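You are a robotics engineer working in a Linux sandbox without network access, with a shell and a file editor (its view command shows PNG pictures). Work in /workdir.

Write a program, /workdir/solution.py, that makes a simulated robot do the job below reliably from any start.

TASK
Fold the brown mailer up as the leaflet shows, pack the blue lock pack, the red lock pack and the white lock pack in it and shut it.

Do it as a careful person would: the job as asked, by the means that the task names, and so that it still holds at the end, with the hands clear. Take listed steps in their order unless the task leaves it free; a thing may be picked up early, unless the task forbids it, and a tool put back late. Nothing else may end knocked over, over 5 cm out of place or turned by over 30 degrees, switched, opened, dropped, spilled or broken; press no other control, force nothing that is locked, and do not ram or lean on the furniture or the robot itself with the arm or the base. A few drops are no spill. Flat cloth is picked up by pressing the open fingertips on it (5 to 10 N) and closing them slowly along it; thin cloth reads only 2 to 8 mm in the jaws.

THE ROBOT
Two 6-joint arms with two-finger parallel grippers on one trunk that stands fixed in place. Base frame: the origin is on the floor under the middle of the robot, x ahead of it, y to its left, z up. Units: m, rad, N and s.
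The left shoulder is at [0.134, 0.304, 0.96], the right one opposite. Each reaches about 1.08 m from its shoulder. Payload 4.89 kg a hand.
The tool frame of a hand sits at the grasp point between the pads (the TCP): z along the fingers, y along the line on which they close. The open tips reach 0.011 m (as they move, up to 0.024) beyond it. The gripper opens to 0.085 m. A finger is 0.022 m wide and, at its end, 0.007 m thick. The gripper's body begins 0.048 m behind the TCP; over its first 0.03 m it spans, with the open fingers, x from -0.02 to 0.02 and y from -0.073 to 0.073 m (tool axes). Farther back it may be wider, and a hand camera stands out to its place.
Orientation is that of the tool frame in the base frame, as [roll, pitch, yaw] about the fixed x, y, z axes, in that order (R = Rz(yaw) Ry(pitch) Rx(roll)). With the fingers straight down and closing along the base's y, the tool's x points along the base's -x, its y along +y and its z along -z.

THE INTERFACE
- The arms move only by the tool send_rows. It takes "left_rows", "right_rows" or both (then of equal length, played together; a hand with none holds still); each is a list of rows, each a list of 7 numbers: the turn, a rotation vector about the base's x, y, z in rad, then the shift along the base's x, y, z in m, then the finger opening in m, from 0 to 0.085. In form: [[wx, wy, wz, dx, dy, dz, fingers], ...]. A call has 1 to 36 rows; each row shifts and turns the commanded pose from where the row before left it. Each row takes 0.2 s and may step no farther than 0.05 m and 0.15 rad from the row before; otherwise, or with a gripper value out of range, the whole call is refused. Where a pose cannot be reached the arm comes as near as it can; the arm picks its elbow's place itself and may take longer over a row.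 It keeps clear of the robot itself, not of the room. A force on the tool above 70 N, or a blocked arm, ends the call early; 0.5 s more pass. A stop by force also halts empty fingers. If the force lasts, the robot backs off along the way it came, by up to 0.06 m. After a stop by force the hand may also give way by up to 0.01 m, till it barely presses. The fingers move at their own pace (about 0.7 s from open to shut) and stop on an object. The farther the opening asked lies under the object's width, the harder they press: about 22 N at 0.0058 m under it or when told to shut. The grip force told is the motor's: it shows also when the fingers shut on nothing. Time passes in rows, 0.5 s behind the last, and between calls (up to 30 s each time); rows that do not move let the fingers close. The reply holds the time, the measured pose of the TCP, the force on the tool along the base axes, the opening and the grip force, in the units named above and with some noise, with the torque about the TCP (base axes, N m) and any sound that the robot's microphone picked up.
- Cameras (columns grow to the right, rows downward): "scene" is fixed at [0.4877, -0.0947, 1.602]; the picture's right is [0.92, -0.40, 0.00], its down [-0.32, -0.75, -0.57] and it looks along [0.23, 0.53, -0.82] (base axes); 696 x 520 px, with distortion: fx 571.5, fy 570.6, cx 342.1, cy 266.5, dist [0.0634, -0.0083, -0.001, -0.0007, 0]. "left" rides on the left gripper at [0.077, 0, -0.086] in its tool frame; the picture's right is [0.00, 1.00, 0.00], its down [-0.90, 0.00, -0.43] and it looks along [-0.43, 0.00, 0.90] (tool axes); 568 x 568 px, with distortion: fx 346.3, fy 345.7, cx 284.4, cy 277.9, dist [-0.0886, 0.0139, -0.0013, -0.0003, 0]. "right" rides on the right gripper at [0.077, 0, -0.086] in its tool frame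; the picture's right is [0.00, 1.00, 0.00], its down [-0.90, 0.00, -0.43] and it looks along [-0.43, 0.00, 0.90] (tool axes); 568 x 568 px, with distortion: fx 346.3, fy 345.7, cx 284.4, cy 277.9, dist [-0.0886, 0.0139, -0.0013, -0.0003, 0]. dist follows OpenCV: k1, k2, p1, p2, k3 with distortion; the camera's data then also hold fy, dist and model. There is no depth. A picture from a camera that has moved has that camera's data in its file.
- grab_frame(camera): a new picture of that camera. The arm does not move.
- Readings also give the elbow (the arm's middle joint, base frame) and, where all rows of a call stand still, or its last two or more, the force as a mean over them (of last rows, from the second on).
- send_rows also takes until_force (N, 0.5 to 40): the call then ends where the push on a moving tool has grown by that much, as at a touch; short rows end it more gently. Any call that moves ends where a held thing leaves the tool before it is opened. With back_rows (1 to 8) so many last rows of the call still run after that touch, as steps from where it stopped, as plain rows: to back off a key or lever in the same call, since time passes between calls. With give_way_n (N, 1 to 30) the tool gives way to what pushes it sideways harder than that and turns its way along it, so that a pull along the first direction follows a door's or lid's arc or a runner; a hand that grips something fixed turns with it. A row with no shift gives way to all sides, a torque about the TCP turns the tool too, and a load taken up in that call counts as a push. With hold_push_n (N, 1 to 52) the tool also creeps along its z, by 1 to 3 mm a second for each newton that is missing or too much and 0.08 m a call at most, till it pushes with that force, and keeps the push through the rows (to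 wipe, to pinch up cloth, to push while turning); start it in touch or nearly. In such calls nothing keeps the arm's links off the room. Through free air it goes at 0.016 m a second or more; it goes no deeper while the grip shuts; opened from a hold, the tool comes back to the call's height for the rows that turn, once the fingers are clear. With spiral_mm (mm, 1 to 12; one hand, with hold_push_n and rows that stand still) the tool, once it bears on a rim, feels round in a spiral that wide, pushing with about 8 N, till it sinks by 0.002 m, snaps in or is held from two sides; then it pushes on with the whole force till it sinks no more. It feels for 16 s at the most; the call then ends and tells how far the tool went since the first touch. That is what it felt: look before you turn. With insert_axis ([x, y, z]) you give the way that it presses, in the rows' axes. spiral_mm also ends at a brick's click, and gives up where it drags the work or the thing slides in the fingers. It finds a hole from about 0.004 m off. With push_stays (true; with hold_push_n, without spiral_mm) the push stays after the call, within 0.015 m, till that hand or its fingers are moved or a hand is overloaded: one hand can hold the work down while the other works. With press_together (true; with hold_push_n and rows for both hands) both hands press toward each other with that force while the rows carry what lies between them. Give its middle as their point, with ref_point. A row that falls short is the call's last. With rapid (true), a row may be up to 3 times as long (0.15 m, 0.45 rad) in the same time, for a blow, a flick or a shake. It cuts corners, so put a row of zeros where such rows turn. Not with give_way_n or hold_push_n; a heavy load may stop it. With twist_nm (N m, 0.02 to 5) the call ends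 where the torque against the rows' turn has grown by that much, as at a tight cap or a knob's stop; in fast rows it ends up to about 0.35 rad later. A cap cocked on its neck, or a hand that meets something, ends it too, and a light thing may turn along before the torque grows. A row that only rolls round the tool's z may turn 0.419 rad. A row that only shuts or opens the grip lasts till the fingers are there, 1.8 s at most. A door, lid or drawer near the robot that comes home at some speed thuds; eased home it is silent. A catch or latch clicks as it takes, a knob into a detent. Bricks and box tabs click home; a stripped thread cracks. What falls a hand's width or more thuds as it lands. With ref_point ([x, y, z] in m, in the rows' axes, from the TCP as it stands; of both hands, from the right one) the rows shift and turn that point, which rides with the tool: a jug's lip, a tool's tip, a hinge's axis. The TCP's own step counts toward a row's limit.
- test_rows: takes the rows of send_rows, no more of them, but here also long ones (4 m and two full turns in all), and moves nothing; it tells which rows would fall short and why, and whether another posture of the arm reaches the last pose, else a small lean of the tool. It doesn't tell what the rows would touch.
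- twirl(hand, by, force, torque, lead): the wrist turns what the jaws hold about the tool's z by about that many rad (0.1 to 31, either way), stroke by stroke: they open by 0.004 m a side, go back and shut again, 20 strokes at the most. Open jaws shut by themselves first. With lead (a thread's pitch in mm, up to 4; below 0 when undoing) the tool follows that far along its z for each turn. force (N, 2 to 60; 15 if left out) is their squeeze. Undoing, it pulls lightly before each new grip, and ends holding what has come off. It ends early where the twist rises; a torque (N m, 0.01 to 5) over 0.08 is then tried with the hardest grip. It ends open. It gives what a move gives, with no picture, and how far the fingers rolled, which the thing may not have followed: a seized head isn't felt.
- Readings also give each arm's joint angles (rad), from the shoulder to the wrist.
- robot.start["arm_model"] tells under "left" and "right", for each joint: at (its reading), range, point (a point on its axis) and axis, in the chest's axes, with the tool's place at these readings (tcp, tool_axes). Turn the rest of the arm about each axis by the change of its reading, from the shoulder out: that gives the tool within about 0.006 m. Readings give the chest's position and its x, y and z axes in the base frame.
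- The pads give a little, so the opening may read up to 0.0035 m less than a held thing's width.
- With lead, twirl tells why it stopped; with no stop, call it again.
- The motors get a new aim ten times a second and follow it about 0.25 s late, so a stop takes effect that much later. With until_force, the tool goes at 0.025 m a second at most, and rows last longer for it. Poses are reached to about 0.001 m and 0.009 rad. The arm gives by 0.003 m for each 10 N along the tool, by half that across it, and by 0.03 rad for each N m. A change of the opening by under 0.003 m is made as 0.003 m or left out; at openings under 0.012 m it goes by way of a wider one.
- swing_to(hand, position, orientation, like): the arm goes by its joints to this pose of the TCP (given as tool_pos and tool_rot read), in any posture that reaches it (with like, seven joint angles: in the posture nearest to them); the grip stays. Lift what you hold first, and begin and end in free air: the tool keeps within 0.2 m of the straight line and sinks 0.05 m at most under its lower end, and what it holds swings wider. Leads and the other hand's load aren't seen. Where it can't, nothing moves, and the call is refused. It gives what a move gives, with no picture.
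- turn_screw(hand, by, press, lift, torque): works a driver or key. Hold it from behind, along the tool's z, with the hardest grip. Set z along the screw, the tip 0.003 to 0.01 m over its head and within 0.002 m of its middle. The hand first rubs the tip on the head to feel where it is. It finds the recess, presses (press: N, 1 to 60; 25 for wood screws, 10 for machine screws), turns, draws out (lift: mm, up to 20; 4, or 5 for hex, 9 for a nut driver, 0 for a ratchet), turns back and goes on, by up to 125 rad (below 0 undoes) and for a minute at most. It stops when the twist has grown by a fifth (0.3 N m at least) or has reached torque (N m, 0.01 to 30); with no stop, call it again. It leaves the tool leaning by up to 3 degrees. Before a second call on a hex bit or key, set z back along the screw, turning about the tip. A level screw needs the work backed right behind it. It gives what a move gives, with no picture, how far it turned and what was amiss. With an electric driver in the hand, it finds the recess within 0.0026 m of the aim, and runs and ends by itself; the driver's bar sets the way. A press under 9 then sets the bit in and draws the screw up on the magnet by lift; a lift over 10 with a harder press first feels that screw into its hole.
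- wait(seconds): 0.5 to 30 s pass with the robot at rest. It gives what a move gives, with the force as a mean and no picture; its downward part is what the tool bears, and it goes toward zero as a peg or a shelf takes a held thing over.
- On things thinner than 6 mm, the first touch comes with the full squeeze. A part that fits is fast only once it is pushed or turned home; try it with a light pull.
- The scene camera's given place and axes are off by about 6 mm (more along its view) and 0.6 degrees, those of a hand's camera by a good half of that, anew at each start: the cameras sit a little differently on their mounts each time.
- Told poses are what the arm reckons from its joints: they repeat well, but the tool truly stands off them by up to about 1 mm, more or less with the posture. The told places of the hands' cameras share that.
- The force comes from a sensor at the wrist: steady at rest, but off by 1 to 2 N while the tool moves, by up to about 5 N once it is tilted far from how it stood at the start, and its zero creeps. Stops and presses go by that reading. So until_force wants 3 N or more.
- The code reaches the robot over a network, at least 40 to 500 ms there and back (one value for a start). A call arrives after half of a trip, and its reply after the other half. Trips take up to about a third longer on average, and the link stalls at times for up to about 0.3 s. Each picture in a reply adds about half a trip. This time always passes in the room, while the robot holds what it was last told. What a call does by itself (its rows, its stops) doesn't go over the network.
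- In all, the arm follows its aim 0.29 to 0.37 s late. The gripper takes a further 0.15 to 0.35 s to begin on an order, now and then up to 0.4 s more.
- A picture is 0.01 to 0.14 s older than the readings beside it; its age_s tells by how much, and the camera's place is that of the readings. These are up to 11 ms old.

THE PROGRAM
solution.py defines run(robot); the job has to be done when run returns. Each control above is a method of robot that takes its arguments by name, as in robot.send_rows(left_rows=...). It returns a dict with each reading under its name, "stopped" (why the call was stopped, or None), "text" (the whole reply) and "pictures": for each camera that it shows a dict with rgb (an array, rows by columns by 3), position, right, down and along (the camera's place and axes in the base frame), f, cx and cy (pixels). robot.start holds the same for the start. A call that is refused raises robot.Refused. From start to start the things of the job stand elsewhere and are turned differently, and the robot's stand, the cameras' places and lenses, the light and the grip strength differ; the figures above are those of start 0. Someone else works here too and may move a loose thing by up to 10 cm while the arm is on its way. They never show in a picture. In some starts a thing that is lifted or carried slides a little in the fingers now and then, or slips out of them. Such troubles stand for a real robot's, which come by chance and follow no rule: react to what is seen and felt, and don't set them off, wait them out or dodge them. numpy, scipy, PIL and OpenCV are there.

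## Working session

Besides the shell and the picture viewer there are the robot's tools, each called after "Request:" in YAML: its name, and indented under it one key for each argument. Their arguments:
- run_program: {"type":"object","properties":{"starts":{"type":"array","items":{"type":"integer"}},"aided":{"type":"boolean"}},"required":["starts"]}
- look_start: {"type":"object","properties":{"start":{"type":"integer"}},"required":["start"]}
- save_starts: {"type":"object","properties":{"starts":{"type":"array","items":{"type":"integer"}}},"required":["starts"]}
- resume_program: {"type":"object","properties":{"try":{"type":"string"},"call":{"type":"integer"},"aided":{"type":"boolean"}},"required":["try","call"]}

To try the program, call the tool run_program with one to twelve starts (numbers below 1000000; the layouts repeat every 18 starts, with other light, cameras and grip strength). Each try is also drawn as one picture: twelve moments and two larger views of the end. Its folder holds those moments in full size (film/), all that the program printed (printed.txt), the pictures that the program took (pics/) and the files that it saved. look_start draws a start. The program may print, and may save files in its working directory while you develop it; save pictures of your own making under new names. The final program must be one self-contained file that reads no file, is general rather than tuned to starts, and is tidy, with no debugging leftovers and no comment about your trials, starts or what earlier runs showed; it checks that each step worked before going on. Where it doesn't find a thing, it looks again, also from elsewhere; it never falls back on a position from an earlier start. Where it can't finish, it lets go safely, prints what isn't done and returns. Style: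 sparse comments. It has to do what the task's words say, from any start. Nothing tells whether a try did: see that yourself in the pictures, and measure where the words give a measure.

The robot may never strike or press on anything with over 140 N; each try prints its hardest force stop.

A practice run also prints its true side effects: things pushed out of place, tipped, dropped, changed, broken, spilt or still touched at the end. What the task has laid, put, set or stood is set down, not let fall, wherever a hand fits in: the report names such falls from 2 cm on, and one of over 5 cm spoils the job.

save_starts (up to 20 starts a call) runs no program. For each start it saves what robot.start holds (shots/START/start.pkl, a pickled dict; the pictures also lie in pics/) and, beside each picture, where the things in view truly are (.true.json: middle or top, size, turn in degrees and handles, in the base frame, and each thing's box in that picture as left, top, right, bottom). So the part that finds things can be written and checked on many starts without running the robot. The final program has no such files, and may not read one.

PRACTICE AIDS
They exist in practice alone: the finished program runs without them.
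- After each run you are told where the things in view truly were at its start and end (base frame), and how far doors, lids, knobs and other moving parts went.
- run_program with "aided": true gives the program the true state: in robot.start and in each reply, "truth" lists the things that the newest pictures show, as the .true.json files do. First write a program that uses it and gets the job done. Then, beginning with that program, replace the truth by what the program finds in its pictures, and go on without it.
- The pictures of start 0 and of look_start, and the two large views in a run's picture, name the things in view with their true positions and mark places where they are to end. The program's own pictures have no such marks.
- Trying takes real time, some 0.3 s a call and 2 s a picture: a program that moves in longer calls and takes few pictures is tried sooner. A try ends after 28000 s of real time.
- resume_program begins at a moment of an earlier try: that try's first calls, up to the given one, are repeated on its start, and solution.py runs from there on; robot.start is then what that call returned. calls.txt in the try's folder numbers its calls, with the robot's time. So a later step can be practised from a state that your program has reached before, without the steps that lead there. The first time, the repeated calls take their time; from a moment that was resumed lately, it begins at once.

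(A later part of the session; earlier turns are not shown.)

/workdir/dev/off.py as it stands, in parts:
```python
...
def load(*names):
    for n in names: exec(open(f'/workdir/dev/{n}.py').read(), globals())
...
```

```bash
cd /workdir/dev; sed -n 1,430p job.py
```

```text
class Job:
    """M is the mailer's frame: x along the creases of its front and back walls, y towards its lid. B lies on the bench's edge."""

    def __init__(self, robot):
        self.rig, self.robot = Rig(robot), robot
        self.rig.bench = BENCH_GUESS
        self.mounts = {c: np.zeros(6) for c in HANDS + ('scene',)}
        self.M, self.B, self.angles, self.packs, self.packed, self.locked = None, None, {}, {}, [], []

    # Looking

    def snap(self, camera):
        balls = [self.rig.body(h, self.rig.measured(h)) for h in HANDS]
        screens = np.vstack([b[0] for b in balls]), np.concatenate([b[1] for b in balls])
        return View(self.robot.grab_frame(camera=camera)['pictures'][camera], camera, self.mounts[camera], screens)

    def gaze(self, h, target, distance, azimuth, tilt, roll=0):
        """A pose from which the hand's camera sees the target; it gives way towards the arm till it is in reach."""
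        home = self.rig.home(h, target)
        for t in np.linspace(0, 1, 9):
            a = azimuth + wrap(home - azimuth) * t
            for lean in np.arange(tilt, max(tilt, 25 + 45 * t) + 1, 6):
                ray = -heading(a) * sin(lean) - UP * cos(lean)
                R = turn(ray, roll) @ tool(a, a, lean - 11)
                pose = Pose(target - distance * ray - R @ vec(77, 0, -97), R, OPEN)
                if self.rig.ease(h, pose) > 0.15:
                    return pose
        raise Trouble(f'the {h} hand cannot look there')

    def view_from(self, h, *where):
        self.rig.travel(h, self.gaze(h, *where))
        self.rig.move(h, rest=2)
        return self.snap(h)

    def park(self, h):
        self.rig.travel(h, self.parking[h])

    def look(self):
        """Finds the mailer and the angles of its creases anew, with both hands."""
        target, distance = self.M.at(0, 45, 25), 390 if self.angles.get('front', 0) < 45 else 330
        order = sorted(HANDS, key=lambda h: norm(self.rig.aim[h].tip - target))
        for h in order:
            self.rig.travel(h, self.gaze(h, target, distance, self.B.yaw - 90 + 52 * SIDE[h], 40))
        self.rig.move(order[1], rest=2)
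        self.follow([self.snap(h) for h in HANDS])

    def expect(self, angles, M=None):
        self.angles.update(angles)
        self.M = M or self.M
        packs = [P.at(0, y, P.height) for P in self.packs.values() for y in (-20, 0, 20)]
        self.rig.keep_off = np.vstack([surface(self.M, self.angles)] + packs)

    def survey(self):
        """Finds the blank, the bench's edge and the packs, and learns how the hand cameras sit."""
        rig, views = self.rig, []
        away = {h: Pose(rig.base[h] + vec(330, -240 * SIDE[h], 130), tool(180 - 35 * SIDE[h]), OPEN) for h in HANDS}
        for h in HANDS:
            rig.travel(h, away[h])
        self.M = self.first_sight()
        for h in HANDS:
            target = self.M.at(0, 50)
            for distance, side, tilt, roll in ((400, -55, 28, -25), (340, 0, 38, 80), (400, 55, 28, 25), (430, 0, 8, 0)):
                views.append(self.view_from(h, target, distance, rig.home(h, target) + side, tilt, roll))
            rig.travel(h, away[h])
        self.calibrate(views)
        edge = bench_edge(views, self.M.o, vec(0, 0, rig.bench))
        if edge is None:
            raise Trouble("the bench's edge was not found")
        for h in HANDS:
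            target = edge.at(SIDE[h] * 270, 170)
            views.append(self.view_from(h, target, 430, rig.home(h, target), 8))
            rig.travel(h, away[h])
        self.B = bench_edge([v for v in views if edge.local(v.eye)[1] > -10] or views, self.M.o, vec(0, 0, rig.bench)) or edge
        self.find_packs(views)
        chart = Chart(views, self.B, 560, 4.0)
        room = cv2.distanceTransform(chart.bare().astype(np.uint8), cv2.DIST_L2, 5) * chart.cell
        self.spots = chart.points[::3, ::3][room[::3, ::3] > 48]
        self.choose_places(chart)
        self.expect({})

    def reach(self, stage, frame, s):
        return min(self.rig.ease(HAND[side], *poses) for side, poses in stage(frame, s))

    def choose_places(self, chart):
        """Picks by the arms' reach where the mailer lies for its walls (S), its sides (F) and its lid (G)."""
        B, shifts, flat = self.B, range(-120, 121, 10), surface(Frame(vec(0, 0, 0), 0), {})[::4]
        clutter = chart.points[cv2.morphologyEx((chart.seen() & ~chart.bare()).astype(np.uint8), cv2.MORPH_OPEN, np.ones((4, 4))) > 0][::3]
        loose = np.vstack([surface(self.M, {})] + [P.at(0, y) for P in self.packs.values() for y in (-25, 0, 25)])
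        clutter = np.vstack([clutter[(B.local(clutter)[:, 1] > 20) & (cdist(clutter, loose).min(1) > 45)], B.at(0, 1000)])

        def pick(options, stage, outline):
            def score(option):
                frame, s, cost = option
                cramped = max(0, 45 - cdist(frame.at(outline), clutter).min())
                return min(self.reach(stage, frame, s), 0.3) - cost - abs(B.local(frame.o)[0]) / 2000 - cramped / 100
            return max(options, key=score)[:2]

        self.S, self.lid_side = pick([(B.sub(x, 35, -90 * s), s, 0) for x in shifts for s in (-1, 1)], wall_reach, flat)
        F = pick([(B.sub(x, 11), 0, 0) for x in shifts], side_reach, flat)[0]
        self.F = {s: pick([(F, s, -0.12)] + [(B.sub(x, 11), s, 0) for x in shifts], side_reach, flat)[0] for s in (-1, 1)}
        self.G, self.near = pick([(B.sub(x, max(62, 4 + 90 * sin(abs(a)) + 48 * cos(a)), a), s, abs(a) / 500)
                                  for x in shifts[::2] for a in range(-20, 21, 5) for s in (-1, 1)], lid_reach, flat[np.abs(flat[:, 0]) < 130])
        self.parking = {h: max((self.F[SIDE[h]].pose(vec(SIDE[h] * x, y, 240), tool(40 * SIDE[h] - 90, 40 * SIDE[h] - 90, lean), OPEN)
                                for x, y, lean in ((300, -110, 25), (330, -30, 10), (250, -200, 20), (330, 30, 0))),
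                               key=lambda p: min(0.3, self.rig.ease(h, p))) for h in HANDS}

    # Touching

    def press(self, h, pose, force):
        """Comes straight down on the card at pose and pushes with about that force."""
        rig = self.rig
        pose = pose.moved(11 * abs(pose.R[2, 0]) * UP)
        rig.travel(h, pose.moved((75 if pose.tip[2] < rig.bench + 25 else 40) * UP))
        rig.go(h, pose.moved(6 * UP), step=10, until_force=6)
        rig.move(h, rest=4)
        zero, depth = rig.force(h)[2], force / 2.8
        for _ in range(4):
            rig.go(h, pose.moved(-depth * UP), step=5, rest=3)
            felt = rig.force(h)[2] - zero
            if abs(felt - force) < 0.15 * force:
                break
            depth += np.clip((force - felt) / max(1.5, felt / depth), -5, 6)
        if felt < 0.5 * force:
            raise Trouble(f'the {h} hand found nothing to press on')

    def lift(self, h, height=90):
        self.rig.move(h, self.rig.aim[h].moved(20 * UP), step=10)
        self.rig.move(h, self.rig.aim[h].moved((height - 20) * UP))

    def approach(self, h, pose, distance=70):
        """Comes in along the fingers, and no farther if they meet something."""
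        self.rig.travel(h, pose.back(distance))
        self.rig.go(h, pose, step=10, until_force=8)

    def withdraw(self):
        """Takes both hands out of the work, setting down first what they carry."""
        rig = self.rig
        for h in sorted(HANDS, key=lambda h: rig.aim[h].R[2, 2], reverse=True):
            aim = rig.aim[h]
            if rig.carrying == h:
                rig.move(h, aim.moved((rig.bench + 6 - aim.tip[2]) * UP), step=8, until_force=4)
                rig.carrying = None
            if rig.last[h + '_grasp_force'] > 5 and rig.gap(h) > 1.5:
                rig.move(h, rig.aim[h].opened(min(OPEN, rig.gap(h) + 14)), rest=4)
            if aim.tip[2] < rig.bench + 170:
                away = UP if aim.R[2, 2] < -0.8 else -aim.R[:, 2]
                rig.move(h, rig.aim[h].moved(25 * away), step=10)
                rig.move(h, rig.aim[h].moved(85 * away), step=20)

    def edge_at(self, point, way):
        """How far the bench's edge lies from a point of the mailer, going one way in the mailer's frame."""
        return -self.B.local(self.M.at(point))[1] / (self.M.R @ way @ self.B.R[:, 1])

    # Moving the mailer

    def bring(self, goal, there):
        for _ in range(8):
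            if there():
                return
            (self.carry if self.angles.get('front', 0) > 60 else self.drag)(goal)
            self.look()
        raise Trouble('the mailer could not be brought into place')

    def bring_to_edge(self, goal, slack, radius):
        """Moves the mailer till points this far from its middle lie within the slack across the bench's edge."""
        def there():
            along, across, _ = (self.M.o - goal.o) @ self.B.R
            return abs(along) < 22 and abs(across) + radius * math.radians(abs(wrap(self.M.yaw - goal.yaw))) < slack
        self.bring(goal, there)

    def bring_onto_bench(self, stage):
        def there():
            corners = self.B.local(self.M.at([(x, -WALL_Y, 0) for x in (-SIDE_X, SIDE_X)]))
            return corners[:, 1].min() > -8 and self.reach(stage, self.M, self.near) > min(0.05, self.reach(stage, self.G, self.near) - 0.1) \
                and abs(wrap(self.M.yaw - self.G.yaw)) < 25
        self.bring(self.G, there)

    def drag(self, goal):
        """Slides the flat blank with the open fingertips on one of its side walls; it lags behind their turn."""
        rig, lag = self.rig, np.clip(0.2 * wrap(goal.yaw - self.M.yaw), -12, 12)
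        frames, plans = self.M.towards(goal.sub(0, 0, lag), pivot=40), []
        for h, s, camera in itertools.product(HANDS, (-1, 1), (0, 180)):
            way = []
            for F in frames:
                pose = F.pose(vec(s * 112, 0, BOARD), tool(camera), 72)
                if self.B.local(F.at(s * 112, 0))[1] < 58 or rig.ease(h, *way[-1:], pose, pose.moved(75 * UP)) < 0.1:
                    break
                way.append(pose)
            plans.append((len(way), rig.ease(h, *way), h, way))
        n, _, h, way = max(plans, key=lambda p: p[:2])
        if n < 3:
            raise Trouble('the blank cannot be reached')
        self.park(OTHER[h])
        self.press(h, way[0], 12)
        depth = rig.aim[h].tip - way[0].tip
        rig.go(h, *[p.moved(depth) for p in way[1:]], step=12.1, rest=3)
        self.expect({}, frames[n - 1].sub(0, 0, -lag * n / len(frames)))
        self.lift(h)

    def carry(self, goal):
        """Carries the tray by its front wall; with packs in it, it slides."""
        rig, wall, frames = self.rig, self.angles['front'], self.M.towards(goal)
        x, up, lift = (22, 27, 1) if self.packed else (0, 17, 7)
        tip = vec(x, -WALL_Y - up * cos(wall), 1.5 + up * sin(wall))
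        plans = [(h, [F.pose(tip, tool(camera, -90, 90 - wall), 0) for F in frames]) for h in HANDS for camera in (0, 180)]
        h, way = max(plans, key=lambda p: rig.ease(p[0], p[1][0].back(60), *p[1], p[1][-1].back(90)))
        self.park(OTHER[h])
        self.approach(h, way[0].opened(30), 60)
        rig.go(h, way[0], rest=4)
        if 1 < rig.gap(h) < 7:
            rig.carrying = h
            stopped = rig.move(h, *[p.moved(lift * UP) for p in way], way[-1], step=15, rest=2)
            rig.carrying = None
            at = min(range(len(way)), key=lambda i: norm(way[i].tip - rig.aim[h].tip))
            self.expect({}, frames[at] if stopped else goal)
        rig.move(h, rig.aim[h].opened(30), rest=4)
        rig.go(h, rig.aim[h].back(90))

    # Folding. A crease springs back to about three fifths of its widest bend, so each is bent to `top` and held.

    def fold_wall(self, w, top):
        rig, s = self.rig, self.lid_side
        h, name, end, bite = HAND[s * w], *(('back', 176.6, 16) if w > 0 else ('front', 46, 12))
        self.bring_to_edge(self.S, 8, 200)
        M, start = self.M, self.angles.get(name, 0)
        x = min(66, self.edge_at(vec(0, w * (WALL_Y + end), 0), s * ALONG_X) + 26)
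        if w > 0:
            keys = np.array([(0, 160, x), (30, 152, x), (70, 148, 50), (98, 135, 10), (101, 35, -10), (top, 35, -10)])
        else:
            keys = np.array([(5, 35, x), (55, 35, x), (105, 35, 59), (top, 35, 59)])
        keys = [a + (b - a) * t for a, b in zip(keys, keys[1:]) for t in np.arange(7) / 6]
        flap = start + min(0, self.angles.get('lid', 0)) * (w > 0)
        keys = [key for key in keys if key[0] >= min(flap - 12, 70)]
        self.park(OTHER[h])
        if flap < 15:
            self.approach(h, Pose(M.at(s * x, w * (WALL_Y + end - bite), -13.5 - bite), wall_pose(M, s, w, 0, 0, 0).R, 0), 75)
        else:
            self.approach(h, wall_pose(M, s, w, keys[0][0] - 8, *keys[0][1:]))
        self.press(OTHER[h], wall_hold(M, s, w), 28 if w > 0 else 36)
        way = [wall_pose(M, s, w, *key) for key in keys]
        rig.go(h, *way, step=15, rest=3)
        for _ in range(4):
            short = way[-1].tip - rig.measured(h, 0).tip
            if norm(short) < 1 or norm(rig.aim[h].tip - way[-1].tip) > 15:
                break
            rig.go(h, rig.aim[h].moved(short * min(1.2, 6 / norm(short))), step=3, rest=3)
        rig.wait(7)
        rig.go(h, *[wall_pose(M, s, w, a, np.interp(a, [80, top], [28, 35]), keys[-1][2]) for a in arc(top, 75, 15)], step=10)
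        ear = -33 if w > 0 else -15
        self.expect({name: 88, (name + ' ear', -1): ear, (name + ' ear', 1): ear, **({'lid': -22} if w > 0 else {})})
        rig.go(h, rig.aim[h].moved(M.R @ vec(s * 40, 120, 0)) if w > 0 else rig.aim[h].back(70))
        self.lift(OTHER[h])

    def fold_ears(self, s, top):
        rig, h = self.rig, HAND[s]
        self.bring_to_edge(self.F[s], 8, 100)
        self.park(h)
        self.press(OTHER[h], base_hold(self.M, -s, 12), 26)
        for w, name in ((1, 'back'), (-1, 'front')):
            ear, wall = (name + ' ear', s), self.angles[name]
            if self.angles[ear] > EAR_IN:
                continue
            start = max(0, self.angles[ear] - 10)
            self.approach(h, ear_pose(self.M, s, w, wall, start, 8 + 42 * sin(max(0, -self.angles[ear])), 27), 60)
            rig.go(h, *[ear_pose(self.M, s, w, wall, a) for a in arc(start - 1, top, 12)], step=10, rest=3)
            rig.wait(4)
            rig.go(h, *[ear_pose(self.M, s, w, wall, a) for a in arc(top, 85, 20)], ear_pose(self.M, s, w, wall, 80, 6), step=12)
            self.expect({ear: 93, name: min(wall, 83)})
            rig.go(h, rig.aim[h].back(70))
        self.lift(OTHER[h])

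    def roll_side(self, s):
        """Raises a side, curls it over the ears and squeezes its inner wall home."""
        rig, h = self.rig, HAND[s]
        self.bring_to_edge(self.F[s], 7, 170)
        M, start = self.M, self.angles.get(('outer', s), 0)
        curled = self.angles.get(('top', s), 0) + self.angles.get(('inner', s), 0) > 45
        y = max(-42, -self.edge_at(vec(s * 190, 0, 0), vec(0, -1, 0)) - 25)
        self.park(OTHER[h])
        if curled:
            self.approach(h, side_fork(M, s, 45, 40, 100 + 47 * cos(start), min(44, 47 * sin(start) + 4)))
        else:
            self.approach(h, M.pose(vec(s * 171, y, -28.5), tool(-90, outward(s), 45), 0) if start < 20 else side_pose(M, s, start - 12, y), 75)
        self.press(OTHER[h], base_hold(M, -s, 12), 26)
        if not curled:
            rig.go(h, *[side_pose(M, s, a, y) for a in arc(start - 5, 88)], step=12, rest=2)
            rig.go(h, side_fork(M, s, 45, 40, 126, 44), step=7, rest=3)
        rig.go(h, side_fork(M, s, 45, 40, 105, 42), side_fork(M, s, 45, 40, 91, 33), step=6, rest=2)
        self.expect({('outer', s): 90, ('top', s): 50, ('inner', s): 10})
        self.lift(OTHER[h])
        self.park(OTHER[h])
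        rig.go(h, *[side_fork(M, s, a, 40, 90.5, 33) for a in arc(45, 0, 5)], rest=2)
        rig.go(h, side_fork(M, s, 0, 34, 90.5, 14), step=5, rest=3)
        for gap, x in ((24, 90), (14, 90), (7, 88.5)):
            rig.go(h, side_fork(M, s, 0, gap, x, 14), step=2, rest=4)
        self.expect({('top', s): 76, ('inner', s): 103, ('front ear', s): 89, ('back ear', s): 89})
        rig.go(h, side_fork(M, s, 0, 36, 103, 14), rest=4)
        rig.go(h, rig.aim[h].back(70))

    def lock_side(self, s, force):
        """Presses a rolled side down till its tab clicks into the base."""
        h, before = HAND[s], self.rig.clicks
        self.park(OTHER[h])
        self.press(h, wall_top(self.M, s), force)
        self.lift(h, 50)
        if self.rig.clicks > before:
            self.locked.append(s)
            self.expect({('top', s): 92, ('inner', s): 87, 'front': 87, 'back': 87})

    def fold_wing(self, s, top):
        """Starts the fold with the wing between the fingers, since a plain push would swing the lid instead."""
        rig, h = self.rig, HAND[s]
        self.bring_onto_bench(lid_reach)
        start = self.angles.get(('wing', s), 0)
        yaw = np.clip(start, 32, 62) if start < 70 else 32

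        def fork(angle, *rest):
            return wing_fork(self.M, s, self.angles['back'], self.angles['lid'] + 8 * min(0, cos(angle)), angle, *rest)

        ready = fork(yaw, yaw, 52, 14, 31 if start < 20 else 24) if start < 70 else fork(start, yaw, 30, 27, 10)
        rig.travel(h, ready.back(70))
        self.press(OTHER[h], base_hold(self.M, -s, 27), 24)
        self.approach(h, ready)
        if start < 70:
            rig.go(h, *[fork(yaw, yaw, gap, 14, clear) for gap, clear in ((36, 20), (20, 9), (7, 2))], step=4, rest=2)
            rig.go(h, *[fork(a, a, 7, 14, 2) for a in arc(yaw, 62, 6)], fork(62, 62, 7, 25), step=5)
            rig.go(h, *[fork(62, 62, gap, 25) for gap in (15, 23, 30)], step=2, rest=2)
            start = yaw = 62
        rig.go(h, *[fork(a, np.interp(a, [62, 100], [yaw, 32]), 30) for a in arc(start, top, 7)], step=10, rest=3)
        rig.wait(5)
        rig.go(h, *[fork(a, 32, 30) for a in arc(top, 85, 20)], fork(80, 32, 30, 29, 6), step=12)
        self.expect({('wing', s): 95})
        rig.go(h, rig.aim[h].back(70))
        self.lift(OTHER[h])

    def fold_tuck(self, top):
        """Bends the tuck flap, and with it leans the lid back out of the way of the packs."""
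        rig, s = self.rig, self.near
        self.bring_onto_bench(lid_reach)
        h, start = HAND[s], self.angles.get('tuck', 0)

        def grip(angle, gap=7):
            return tuck_grip(self.M, s, self.angles['back'], np.interp(angle, [max(start, 55), top], [self.angles['lid'], -50]), angle, gap)

        rig.travel(h, grip(start, 40).back(60))
        self.press(OTHER[h], base_hold(self.M, -s, 27), 24)
        self.approach(h, grip(start, 40), 60)
        rig.go(h, grip(start), rest=4)
        rig.go(h, *[grip(a) for a in arc(start, top)], rest=2)
        rig.wait(5)
        rig.go(h, *[grip(a) for a in arc(top, 62)])
        rig.go(h, rig.aim[h].opened(25), rest=3)
        self.expect({'tuck': 58, 'lid': -28})
        rig.go(h, rig.aim[h].back(60))
        self.lift(OTHER[h])

    def shut(self):
        """Swings the lid over with the tuck flap pinched inwards, so that the flap goes in behind the front wall."""
        rig, s = self.rig, self.near
        self.bring_onto_bench(shut_reach)
        M, h, start = self.M, HAND[s], self.angles['back'] + self.angles['lid'] - 100
        self.park(h)
        self.press(OTHER[h], rim_hold(M, -s), 24)
        self.approach(h, lid_fork(M, s, start, 0, 72, 62 - start), 55)
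        rig.go(h, *[lid_fork(M, s, a, 0, 72, np.interp(a, [start, 45], [62 - start, 26])) for a in arc(start, 45)], rest=2)
        rig.go(h, *[lid_fork(M, s, 45, 0, gap, 26) for gap in arc(72, 46, 4.5)], rest=2)
        rig.go(h, *[lid_fork(M, s, 45, a) for a in np.repeat([58, 75, 88, 98, 109], 2)], rest=3)
        rig.go(h, *[lid_fork(M, s, a, 109) for a in arc(45, 72, 3)], rest=2)
        gap = rig.aim[h].gap
        rig.go(h, *[lid_fork(M, s, np.interp(a, [0, 46], [84, 72]), 109, gap, a) for a in arc(46, 0, 6)], rest=2)
        rig.go(h, M.pose(vec(s * 10, -20, 55), tool(outward(s)), gap), step=4, rest=3)
        zero = rig.force(h)[2]
        for z in (50, 47, 44, 42):
            rig.go(h, M.pose(vec(s * 10, -20, z), tool(outward(s)), gap), step=3, rest=3)
            if rig.force(h)[2] - zero > 7:
                break
        rig.wait(4)
        self.expect({'lid': 91, 'tuck': 89, 'back': 91})
        self.lift(h)
        self.park(h)
        self.lift(OTHER[h])

    # Packs

    def grips(self, P, places):
        """Ways to take the pack at P and to set it down at one of the places, the easiest first."""
        rig, found = self.rig, []
        for crosswise, lean, h, flip, place in itertools.product((False, True), (12, 22, 32, 42), HANDS, (0, 180), places):
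            take, put = pack_grip(P.sub(0, 0, flip), lean, 52, crosswise), pack_grip(place, lean, 52, crosswise)
            ease = min(rig.ease(h, take.back(80), take, take.moved(35 * UP)), rig.ease(h, put, put.moved(75 * UP)))
            if ease > 0.03:
                deep = max(0, self.B.local(take.back(80).spheres()[0])[:, 1].max() - 330)
                cramped = max(0, 4 - min(rig.room(take.back(d), 30) for d in (0, 40, 80)))
                found.append((min(ease, 0.4) - lean / 100 - deep / 200 - cramped / 15 - crosswise, h, flip, lean, crosswise, place))
        return sorted(found, key=lambda g: -g[0])

    def move_aside(self, colour, avoid):
        """Sets a pack on the nearest bare place that is clear of the points to avoid and in easy reach."""
        spots, others = self.spots, [P.o for c, P in self.packs.items() if c != colour]
        spots = spots[(cdist(spots[:, :2], avoid[:, :2]).min(1) > 68) & (cdist(spots, others).min(1) > 95) & (self.B.local(spots)[:, 1] < 310)]
        for spot in spots[np.argsort(np.linalg.norm(spots - self.packs[colour].o, axis=1))][::4]:
            places = [Frame(spot, self.B.yaw + a) for a in (0, 45, -45, 90, -90)]
            places = [p for p in places if any(not g[4] for g in self.grips(p, [self.G]))]
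            if self.grips(self.packs[colour], places):
                return self.set_down(*self.take(colour, places, True))
        raise Trouble(f'there is no room for the {colour} pack')

    def take(self, colour, places, crosswise_too):
        """Looks at a pack from close by, grips it and lifts it a little."""
        rig = self.rig
        for _ in range(4):
            P = self.packs[colour]
            found = [g for g in self.grips(P, places) if crosswise_too or not g[4]]
            if not found:
                raise Trouble(f'the {colour} pack is out of reach')
            _, h, flip, lean, crosswise, place = found[0]
            self.park(OTHER[h])
            rig.travel(h, pack_grip(P.sub(0, 0, flip), lean, OPEN, crosswise).back(80))
            rig.move(h, rest=2)
            self.check_pack(colour, self.snap(h))
            Q = self.packs[colour]
            if norm(Q.o - P.o) < 15 and abs(sin(Q.yaw - P.yaw)) < 0.25:
                break
        else:
            raise Trouble(f'the {colour} pack does not stay where it is')
        width = PACK_LENGTH if crosswise else Q.width
        take = pack_grip(Q.sub(0, 0, flip + 180 * (cos(Q.yaw - P.yaw) < 0)), lean, min(OPEN, width + 20), crosswise, Q.height - 12)
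        rig.go(h, take.back(40))
```

```bash
cd /workdir/dev; sed -n 431,900p job.py; cat aid.py r_aided.py s1.py res.sh mk.sh
```

```text
        rig.go(h, take, step=10, until_force=6)
        rig.go(h, take.opened(width - 6), rest=5)
        if abs(rig.gap(h) - width) > 4:
            raise Trouble(f'the {colour} pack is not in the fingers')
        self.packs[colour] = Pack(place.o, place.yaw, Q.width)
        self.expect({})
        rig.keep_off = rig.keep_off[np.linalg.norm(rig.keep_off - place.at(0, 0, Q.height), axis=1) > 21]
        rig.carrying = h
        rig.go(h, rig.aim[h].moved(30 * UP), step=15)
        return h, pack_grip(place, lean, width - 6, crosswise, Q.height - 12)

    def set_down(self, h, put, slide=None):
        rig = self.rig
        if slide is None:
            rig.travel(h, put.moved(30 * UP))
        rig.move(h, put.moved(20 * UP), put.moved(-5 * UP), step=8, until_force=4)
        high = rig.measured(h, put.gap).tip[2] - put.tip[2]
        print('put', round(high, 1), round(rig.gap(h), 1))
        if high > 12:
            raise Trouble('the pack does not go down to its place')
        if slide is not None:
            rig.go(h, put.moved(slide + max(1.5, high) * UP), step=3, rest=2)
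        rig.carrying = None
        rig.move(h, rig.aim[h].opened(rig.gap(h) + 6), rest=4)
        rig.go(h, rig.aim[h].moved(25 * UP), rig.aim[h].moved(45 * UP).back(50), step=15)
        self.expect({})

    def swept(self):
        """Points of the bench that the mailer or a low hand will pass over."""
        stops = self.M, self.S, self.F[-1], self.F[1], self.G
        frames = [F for a, b in zip(stops, stops[1:]) for F in a.towards(b, 25, 40 * (a is self.M))]
        flat = surface(Frame(vec(0, 0, 0), 0), {})[::3]
        hands = [F.at(s * x, y) for s, F in self.F.items() for x in range(0, 226, 25) for y in (20, 65)]
        return np.vstack([F.at(flat) for F in frames] + hands)

    def in_the_way(self, colour):
        outline = self.packs[colour].at([(x, y, 0) for x in (-17, 17) for y in (-33, 0, 33)])
        return cdist(outline[:, :2], self.swept()[:, :2]).min() < 20

    def pack(self, colour):
        """Lifts a pack in over a side wall. The second one nudges the first outwards, to make room for the third."""
        rig, M = self.rig, self.M
        x, slide = ((-41, 0), (8, -12), (42, 0))[len(self.packed)]
        place = Frame(M.at(x, 5, BOARD), M.yaw)
        if not any(not g[4] for g in self.grips(self.packs[colour], [place])):
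            self.move_aside(colour, surface(M, self.angles))
        side = np.sign(M.local(self.packs[colour].o)[0])
        h, put = self.take(colour, [place], False)
        gate = put.moved(M.R @ vec(side * 150 - x, -14, 0))
        rig.travel(h, gate.moved(27 * UP))
        rig.go(h, gate.moved(56 * UP), put.moved(56 * UP - 14 * M.R[:, 1]), put.moved(54 * UP), step=25, rest=1)
        self.set_down(h, put, slide * M.R[:, 0])
        self.packed.append(colour)

    # The job

    def step(self, name, done, act, tries=4):
        """Acts till a look shows that it is done."""
        for attempt in range(tries):
            if done():
                return
            try:
                act(attempt)
            except Trouble as trouble:
                print(f'{name}: {trouble}')
                self.withdraw()
            self.look()
        if not done():
            raise Trouble(f'could not {name}')

    def work(self):
        def past(least, *creases):
            return lambda: all(self.angles.get(crease, 0) > least for crease in creases)

        for colour in COLOURS:
            if not self.angles:
                self.step(f'move the {colour} pack out of the way', lambda: not self.in_the_way(colour), lambda _: self.move_aside(colour, self.swept()))
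        for w, wall in ((1, 'back'), (-1, 'front')):
            self.step(f'raise the {wall} wall', past(79, wall), lambda k: self.fold_wall(w, 158 + 2 * k))
        for s in (-1, 1):
            self.step(f'turn the {HAND[s]} ears in', past(EAR_IN, ('front ear', s), ('back ear', s)), lambda k: self.fold_ears(s, 162 + 3 * k))
        for s in (1, -1):
            self.step(f'roll the {HAND[s]} side over', past(62, ('outer', s), ('top', s), ('inner', s)), lambda _: self.roll_side(s))
            self.step(f'lock the {HAND[s]} side', lambda: s in self.locked, lambda k: self.lock_side(s, 24 + 8 * k))
        self.step('fold the first wing', past(88, ('wing', -self.near)), lambda k: self.fold_wing(-self.near, 163 + 3 * k))
        self.step('fold the tuck flap', past(45, 'tuck'), lambda k: self.fold_tuck(115 + 4 * k))
        self.step('fold the second wing', past(88, ('wing', self.near)), lambda k: self.fold_wing(self.near, 163 + 3 * k))
        for colour in sorted(COLOURS, key=lambda c: self.M.local(self.packs[c].o)[0]):
            self.step(f'pack the {colour} lock pack', lambda: colour in self.packed, lambda _: self.pack(colour))
        self.step('shut the lid', past(84, 'lid'), lambda _: self.shut())


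BENCH_GUESS, EAR_IN, COLOURS = 740.0, 80, ('blue', 'red', 'white')


# ---- development harness (never part of the final program) ----
import pickle, base64, traceback
NAMES = {'front': 'front wall', 'back': 'back wall', 'lid': 'lid', 'tuck': 'tuck flap'}
for _s, _n in ((-1, 'left '), (1, 'right ')):
    NAMES.update({(k, _s): _n + v for k, v in {'front ear': 'front ear', 'back ear': 'back ear', 'wing': 'lid wing', 'outer': 'outer wall', 'top': 'wall top', 'inner': 'inner wall'}.items()})
def short(k): return k[:2] if isinstance(k, str) else 'LR'[k[1] > 0] + ''.join(w[0] for w in k[0].split())
def show(a): return ' '.join(f'{short(k)}={a[k]:.0f}' for k in NAMES if k in a and abs(a[k]) > 2)
def tframe(t): return Frame(vec(1000 * t['centre'][0], 1000 * t['centre'][1], 740), t['yaw'])
def tpack(t, z=740): return Pack(vec(1000 * t['centre'][0], 1000 * t['centre'][1], z), t['yaw'], 22 if 60 < t['tilt'] < 120 else 34)
class Spy:
    def __init__(self, robot, calls=0):
        self.robot, self.start, self.Refused, self.calls, self.truth, self.fresh = robot, robot.start, robot.Refused, calls, {}, {}
        self.take(robot.start)
    def take(self, rep):
        tr = rep.get('truth')
        if isinstance(tr, dict): tr = tr.get('things', tr)
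        self.newest = {t['name'].replace('brown mailer ', ''): t for t in tr or []}
        self.truth.update(self.newest); self.fresh.update(self.newest)
    def __getattr__(self, name):
        def call(**k):
            rep = getattr(self.robot, name)(**k); self.calls += 1
            if name == 'grab_frame': self.take(rep)
            else:
                odd = [l for l in rep['text'].split('\n') if l.startswith('heard')]
                if odd or rep['stopped']: print(f"   [{self.calls}]", (rep['stopped'] or '').replace('stopped in ', '').replace('the force on the tool changed by as much as was asked', 'touch')[:50], *odd)
            return rep
        return call
def plain(v):
    if isinstance(v, Pack): return ('K', v.o.tolist(), v.yaw, v.width)
    if isinstance(v, list): return list(v)
    if isinstance(v, Frame): return ('F', v.o.tolist(), v.yaw)
    if isinstance(v, Pose): return ('P', v.tip.tolist(), v.R.tolist(), v.gap)
    if isinstance(v, np.ndarray): return ('A', np.round(v, 3).tolist())
    if isinstance(v, dict): return {k: plain(x) for k, x in v.items()}
    return v
def fancy(v):
    if isinstance(v, tuple) and v and v[0] == 'K': return Pack(*v[1:])
    if isinstance(v, tuple) and v and v[0] == 'F': return Frame(v[1], v[2])
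    if isinstance(v, tuple) and v and v[0] == 'P': return Pose(v[1], np.array(v[2]), v[3])
    if isinstance(v, tuple) and v and v[0] == 'A': return np.array(v[1])
    if isinstance(v, dict): return {k: fancy(x) for k, x in v.items()}
    return v
class Logged(Job):
    count, label = 0, ''
    def snap(self, camera, picture=None):
        v = Job.snap(self, camera, picture); v.truth = self.robot.newest
        v.raw = {h: plain(self.rig.measured(h)) for h in HANDS}
        return v
    def state(self):
        d = {k: v for k, v in vars(self).items() if k not in ('rig', 'robot') and not callable(v)}
        d['aim'], d['bench'], d['calls'] = self.rig.aim, self.rig.bench, self.robot.calls
        return plain(d)
    def restore(self, d):
        d = fancy(d); self.rig.aim, self.rig.bench, self.robot.calls = d.pop('aim'), d.pop('bench'), d.pop('calls')
        vars(self).update(d); self.near = d.get('near', d.get('near_side')); self.packs = {c: P if isinstance(P, Pack) else Pack(P.o, P.yaw) for c, P in self.packs.items()}; self.expect({})
    def record(self, kind, views, **more):
        self.count += 1
        pickle.dump(dict(kind=kind, label=self.label, state=self.state(), truth=dict(self.robot.fresh), base=self.rig.base, **more,
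                         views=[(v.camera, v.picture, v.raw, v.truth) for v in views]), open(f'rec{self.count:03d}.pkl', 'wb'))
    def true_state(self):
        T = self.robot.fresh
        return (tframe(T['brown mailer']) if 'brown mailer' in T else None), {k: T[v]['now'] for k, v in NAMES.items() if v in T}
    def keep(self):
        pickle.dump(self.state(), open(f'state{self.robot.calls:04d}.pkl', 'wb'))
def tagged(cls, name):
    f = getattr(cls, name)
    def g(self, *a):
        label = self.label = name + ''.join(f' {x}' for x in a if isinstance(x, (int, str)))
        try: return f(self, *a)
        finally: self.label = label
    setattr(cls, name, g)
for _n in 'drag carry fold_wall fold_ears roll_side lock_side fold_wing fold_tuck shut pack move_aside'.split(): tagged(Logged, _n)
class Aided(Logged):
    def first_sight(self): self.record('first', [self.snap('scene')]); return tframe(self.robot.truth['brown mailer'])
    def calibrate(self, views):
        self.record('calibrate', views); self.M = tframe(self.robot.truth['brown mailer'])
    def follow(self, views):
        self.robot.fresh = {}
        for v in views: self.robot.fresh.update(v.truth)
        views = views + [self.snap('scene')]
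        if min(self.angles.get(('inner', s), 0) for s in (-1, 1)) > 60 or self.label.startswith('fold_wall'):
            h = HAND[self.near]; self.rig.travel(OTHER[h], self.parking[OTHER[h]]); views.append(self.view_from(h, self.M.at(0, 70, 110 if self.angles['lid'] < 45 else 40), 230, self.M.yaw - 90, 12))
        self.record('follow', views)
        M, a = self.true_state()
        d = self.M.local(M.o)
        print(f"[{self.robot.calls} t={self.rig.last['time']:.0f} r{self.count}] {self.label}: B{np.round(self.B.local(M.o)[:2])} {wrap(M.yaw - self.B.yaw):.0f} off({d[0]:.0f},{d[1]:.0f},{wrap(M.yaw - self.M.yaw):.0f}) tilt={self.robot.fresh['brown mailer']['tilt']}", show({k: v for k, v in a.items() if abs(v - self.shown.get(k, 0)) > 1.5}))
        self.shown = {**self.shown, **{k: v for k, v in a.items() if abs(v - self.shown.get(k, 0)) > 1.5}}
        for c in COLOURS:
            t = self.robot.fresh.get(c + ' lock pack')
            if t and c in self.packs and (norm((tframe(t).o - self.packs[c].o)[:2]) > 2 or abs(sin(t['yaw'] - self.packs[c].yaw)) > .05):
                print('   pack', c, np.round(self.packs[c].local(1000 * np.array(t['centre']))), round(wrap(t['yaw'] - self.packs[c].yaw)), t['tilt']); self.packs[c] = tpack(t, self.packs[c].o[2])
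        self.expect(a, M); self.keep()
    shown = {}
    def find_packs(self, views):
        self.record('packs', views); self.packs = {c: tpack(self.robot.truth[c + ' lock pack']) for c in COLOURS}
    def check_pack(self, c, view):
        self.record('pack', [view], colour=c)
        T = {**self.snap('scene').truth, **view.truth}
        if c + ' lock pack' in T:
            P = tpack(T[c + ' lock pack'])
            if norm(P.o - self.packs[c].o) > 3: print('   pack moved', c, np.round(P.o - self.packs[c].o), self.robot.calls)
            self.packs[c] = P
    def choose_places(self, chart):
        Job.choose_places(self, chart); edge = self.B
        print('edge', round(edge.o @ edge.R[:, 1], 1), round(edge.yaw, 2), [round(F.o @ edge.R[:, 0]) for F in (edge, self.S, self.F[-1], self.F[1], self.G)], round(wrap(self.G.yaw - edge.yaw)), self.lid_side, self.near)
def peek(job, tag, h, *cams):
    job.robot.fresh = {}
    for c in cams or (h, 'scene'): job.snap(c)
    M, a = job.true_state(); rig = job.rig
    print(' ', tag, show({k: v for k, v in a.items() if k in WATCH}), 'M', np.round(job.M.local(M.o)[:2]) if M else None, round(wrap(M.yaw - job.M.yaw)) if M else '', 'F', np.round(rig.force(h) @ job.M.R, 1), 'err', np.round((rig.measured(h, rig.aim[h].gap).tip - rig.aim[h].tip) @ job.M.R, 1), f'gap {rig.gap(h):.1f}')
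WATCH = ('lid', 'tuck', 'back', ('wing', 1), ('wing', -1))
def resumed(robot, cls=None):
    job = (cls or Aided)(Spy(robot)); job.restore(STATE); return job
def watched(job, every=1):
    go = job.rig.go
    def g(h, *poses, **o):
        n = len(poses)
        for i in range(0, n, max(5, n // 3) if n > 6 else n):
            go(h, *poses[i:i + (max(5, n // 3) if n > 6 else n)], **{**o, 'rest': max(2, o.get('rest', 0))})
            if o.get('step', 45) <= 20 or n > 3 and o.get('swing') != 8.5: peek(job, f'{h[0]}{n}', h)
    job.rig.go = g
    return go
def run(robot):
    job = Aided(Spy(robot))
    try: job.survey(); job.work()
    except Trouble as t: print('FAILED', t, job.label, job.robot.calls)
def run(robot):
    job = resumed(robot); job.angles['back'] = 89; job.locked = [-1, 1]
    try: job.work()
    except Trouble as t: print('FAILED', t, job.label, job.robot.calls)
#!/bin/bash
# res.sh RUN CALL snippet.py [more files before the harness]
cd /workdir/dev; f=$(ls ../runs/$1_*/state$(printf %04d $2).pkl); sn=$3; shift 3
python3 - $f > /tmp/state.py <<'P'
import sys,base64,zlib
print('import zlib\nSTATE = pickle.loads(zlib.decompress(base64.b64decode(%r)))' % base64.b64encode(zlib.compress(open(sys.argv[1],'rb').read())))
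P
./mk.sh core.py model.py see.py poses.py job.py "$@" aid.py /tmp/state.py $sn
#!/bin/bash
cd /workdir/dev; cat "$@" > /workdir/solution.py; python3 -m py_compile /workdir/solution.py
```

```bash
cd /workdir/dev; sed -i 's/def snap(self, camera, picture=None):/def snap(self, camera):/; s/v = Job.snap(self, camera, picture);/v = Job.snap(self, camera);/' aid.py; ./res.sh 029 321 s1.py; python3 - <<'E'
import pickle
d=pickle.load(open('/workdir/runs/029_start0/state0321.pkl','rb'))
print(d.keys()); print(d['angles']); print(d.get('near'), d.get('near_side'), d.get('lid_side'), d['G'], d['parking'].keys(), d['packs'], d['packed'])
E
```

```text
dict_keys(['mounts', 'M', 'B', 'angles', 'packs', 'holder', 'done', 'count', 'spots', 'S', 'lid_side', 'F', 'G', 'near_side', 'parking', 'label', 'shown', 'aim', 'bench', 'calls'])
{'front': 80.5, ('front ear', -1): 89.4, ('back ear', -1): 89, ('outer', -1): 89.4, ('top', -1): 94.9, ('inner', -1): 84.2, ('front ear', 1): 89.3, ('back ear', 1): 89.3, ('outer', 1): 89.4, ('top', 1): 93.9, ('inner', 1): 85.2, 'back': 81.9, 'lid': -20.7, 'tuck': -1.0, ('wing', -1): 0.0, ('wing', 1): 0.0}Traceback (most recent call last):
  File "<stdin>", line 3, in <module>
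KeyError: 'packed'
```

Request:
resume_program:
  try: "029_start0"
  call: 321
  aided: true

```text
start 0: the program ran to its end; ended at 1220 s after 287 calls; force stops 0; side effects: none; picture: runs/032_start0/film.png
truly, at the start (base frame, m): brown mailer middle [0.656, 0.376, 0.741], turned -103.0 degrees; blue lock pack middle [0.774, 0.618, 0.751], turned -153.0 degrees; brown mailer inside top [0.66, 0.376, 0.743], turned -103.0 degrees; red lock pack middle [0.704, 0.088, 0.751], turned 175.0 degrees; white lock pack middle [0.865, 0.224, 0.751], turned -52.0 degrees; brown mailer left front ear middle [0.612, 0.493, 0.741], turned to -0.0 degrees (shut 90.0, open 0.0); brown mailer left wall top middle [0.686, 0.512, 0.741], turned to -0.0 degrees (shut 90.0, open 0.0); brown mailer left inner wall middle [0.692, 0.537, 0.741], turned to 0.0 degrees (shut 90.0, open 0.0); brown mailer left outer wall middle [0.68, 0.486, 0.741], turned to -0.0 degrees (shut 90.0, open 0.0); brown mailer front wall middle [0.588, 0.392, 0.741], turned to 0.0 degrees (shut 90.0, open 0.0); brown mailer left back ear middle [0.745, 0.464, 0.741], turned to 0.0 degrees (shut 90.0, open 0.0); brown mailer right front ear middle [0.566, 0.289, 0.741], turned to -0.0 degrees (shut 90.0, open 0.0); brown mailer back wall middle [0.724, 0.361, 0.741], turned to -0.0 degrees (shut 90.0, open 0.0); black rotor middle [0.667, -0.035, 0.749], turned -78.0 degrees; brown mailer right inner wall middle [0.62, 0.215, 0.741], turned to 0.0 degrees (shut 90.0, open 0.0); brown mailer right outer wall middle [0.632, 0.267, 0.741], turned to -0.0 degrees (shut 90.0, open 0.0)
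truly, at the end (base frame, m): brown mailer middle [0.642, 0.36, 0.741], turned -85.0 degrees; blue lock pack middle [0.639, 0.414, 0.754], turned -84.0 degrees; brown mailer inside top [0.646, 0.361, 0.743], turned -85.0 degrees; red lock pack middle [0.649, 0.318, 0.754], turned -85.0 degrees; white lock pack middle [0.646, 0.37, 0.754], turned -85.0 degrees; brown mailer lid middle [0.652, 0.361, 0.816], turned to 52.4 degrees (shut 90.0, open 0.0); brown mailer back wall middle [0.688, 0.364, 0.765], turned to 90.7 degrees (shut 90.0, open 0.0); brown mailer tuck flap middle [0.597, 0.357, 0.838], turned to 49.3 degrees (shut 90.0, open 0.0); brown mailer left lid wing middle [0.636, 0.435, 0.803], turned to 95.6 degrees (shut 90.0, open 0.0); brown mailer right lid wing middle [0.648, 0.285, 0.803], turned to 94.7 degrees (shut 90.0, open 0.0); brown mailer left wall top middle [0.635, 0.445, 0.788], turned to 94.5 degrees (shut 90.0, open 0.0); brown mailer right wall top middle [0.649, 0.275, 0.788], turned to 93.9 degrees (shut 90.0, open 0.0); brown mailer left inner wall middle [0.636, 0.442, 0.765], turned to 84.6 degrees (shut 90.0, open 0.0); brown mailer right inner wall middle [0.649, 0.279, 0.765], turned to 85.2 degrees (shut 90.0, open 0.0); brown mailer left outer wall middle [0.635, 0.449, 0.765], turned to 89.4 degrees (shut 90.0, open 0.0); brown mailer right outer wall middle [0.649, 0.272, 0.765], turned to 89.4 degrees (shut 90.0, open 0.0)
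truly, parts that move: brown mailer left front ear turns from 90 (shut) to 0 (open) degrees: -0 at the start, -0 to 89.4 on the way, 89.3 at the end; brown mailer left wall top turns from 90 (shut) to 0 (open) degrees: -0 at the start, -0 to 94.9 on the way, 94.5 at the end; brown mailer left inner wall turns from 90 (shut) to 0 (open) degrees: 0 at the start, 0 to 84.6 on the way, 84.6 at the end; brown mailer left outer wall turns from 90 (shut) to 0 (open) degrees: -0 at the start, -0 to 89.4 on the way, 89.4 at the end; brown mailer front wall turns from 90 (shut) to 0 (open) degrees: 0 at the start, 0 to 91.6 on the way, 90.6 at the end; brown mailer left back ear turns from 90 (shut) to 0 (open) degrees: 0 at the start, 0 to 89.4 on the way, 89.3 at the end; brown mailer right front ear turns from 90 (shut) to 0 (open) degrees: -0 at the start, -0 to 90.1 on the way, 89.6 at the end; brown mailer back wall turns from 90 (shut) to 0 (open) degrees: -0 at the start, -0 to 91.6 on the way, 90.7 at the end
   [335] row 2 (left hand): the held thing left the tool; t
[347 t=708 r17] fold_wing 1 163: B[20. 58.] 5 off(0,0,0) tilt=0 ba=89 Lbe=89 Rw=95
   [361] row 2 (right hand): the held thing left the tool; 
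[373 t=766 r18] fold_tuck 115: B[19. 59.] 4 off(-1,1,-1) tilt=0 tu=60
   [388] row 2 (right hand): the held thing left the tool; 
[400 t=824 r19] fold_wing -1 163: B[18. 59.] 5 off(-1,0,1) tilt=0 Lw=96
   [411] row 9 (left hand): touch; the commanded pose now l
put 0.1 33.8
[424 t=863 r21] pack blue: B[18. 59.] 5 off(0,0,0) tilt=0 
   [435] row 9 (left hand): touch; the commanded pose now l
put -0.6 33.8
[448 t=905 r23] pack white: B[18. 59.] 5 off(0,0,0) tilt=0 
   pack blue [-13.  -2.  11.] 1 0
   pack white [-12.   0.  11.] 0 0
   [459] row 9 (left hand): touch; the commanded pose now l
put -0.3 33.8
[472 t=945 r25] pack red: B[18. 59.] 5 off(0,0,0) tilt=0 
   pack white [-6. -0. 11.] 0 0
   [483] row 13 (left hand): the held thing left the tool; 
   [487] row 6 (left hand): the held thing left the tool; t
   [497] row 2 (right hand): the held thing left the tool; 
[509 t=1022 r26] shut: B[17. 64.] 5 off(-1,5,0) tilt=0 fr=91 li=52 tu=49
   pack blue [-1.  3. 11.] 0 0
   pack red [-0.  3. 11.] 1 0
   pack white [-1.  4. 11.] 1 0
   [530] row 2 (right hand): the held thing left the tool; 
[542 t=1087 r27] shut: B[16. 65.] 5 off(-1,1,0) tilt=0 
   pack blue [-1.  2. 11.] 0 0
   pack red [-1.  2. 11.] -1 0
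   [563] row 2 (right hand): the held thing left the tool; 
[575 t=1154 r28] shut: B[16. 66.] 5 off(0,1,0) tilt=0 
   pack white [-1.  3. 11.] -1 0
   [596] row 2 (right hand): the held thing left the tool; 
[608 t=1220 r29] shut: B[16. 67.] 5 off(0,1,0) tilt=0 
FAILED could not shut the lid shut 608
```

```bash
cd /workdir; cat runs/032_start0/calls.txt | sed -n 470,512p | cut -c1-200; ls runs/032_start0 runs/032_start0/film runs/032_start0/pics | head -90
```

```text
470 943.8 s send_rows
471 945.0 s send_rows
472 945.1 s grab_frame
473 948.1 s send_rows
474 950.5 s send_rows
475 952.6 s send_rows
476 954.2 s send_rows
477 957.1 s send_rows
478 959.6 s send_rows
479 963.7 s send_rows
480 966.8 s send_rows
481 970.0 s send_rows
482 972.4 s send_rows
483 976.0 s send_rows
484 978.1 s send_rows
485 979.8 s send_rows
486 983.5 s send_rows
487 985.8 s send_rows
488 987.1 s send_rows
489 988.8 s send_rows
490 991.2 s send_rows
491 993.0 s send_rows
492 994.6 s send_rows
493 999.2 s wait
494 1000.4 s send_rows
495 1002.5 s send_rows
496 1005.1 s send_rows
497 1006.3 s send_rows
498 1007.3 s send_rows
499 1008.5 s send_rows
500 1010.7 s send_rows
501 1013.9 s send_rows
502 1015.1 s send_rows
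503 1015.2 s grab_frame
504 1015.4 s grab_frame
505 1015.5 s grab_frame
506 1017.8 s send_rows
507 1020.5 s send_rows
508 1021.7 s send_rows
509 1021.8 s grab_frame
510 1024.7 s send_rows
511 1027.1 s send_rows
512 1029.2 s send_rows
runs/032_start0:
calls.txt
film
film.png
pics
printed.txt
rec017.pkl
rec018.pkl
rec019.pkl
rec020.pkl
rec021.pkl
rec022.pkl
rec023.pkl
rec024.pkl
rec025.pkl
rec026.pkl
rec027.pkl
rec028.pkl
rec029.pkl
solution.py
state0347.pkl
state0373.pkl
state0400.pkl
state0424.pkl
state0448.pkl
state0472.pkl
state0509.pkl
state0542.pkl
state0575.pkl
state0608.pkl

runs/032_start0/film:
00_654s.png
01_690s.png
02_741s.png
03_804s.png
04_828s.png
05_866s.png
06_910s.png
07_989s.png
08_1070s.png
09_1138s.png
10_1209s.png
11_1220s.png

runs/032_start0/pics:
370_scene.json
370_scene.png
391_left.json
391_left.png
392_right.json
392_right.png
393_scene.json
393_scene.png
397_left.json
397_left.png
418_left.json
418_left.png
419_right.json
419_right.png
420_scene.json
420_scene.png
424_left.json
424_left.png
446_left.json
446_left.png
447_right.json
447_right.png
448_scene.json
448_scene.png
452_left.json
452_left.png
455_left.json
455_left.png
456_scene.json
456_scene.png
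470_left.json
470_left.png
471_right.json
471_right.png
472_scene.json
472_scene.png
476_left.json
476_left.png
479_left.json
479_left.png
480_scene.json
480_scene.png
494_left.json
494_left.png
```

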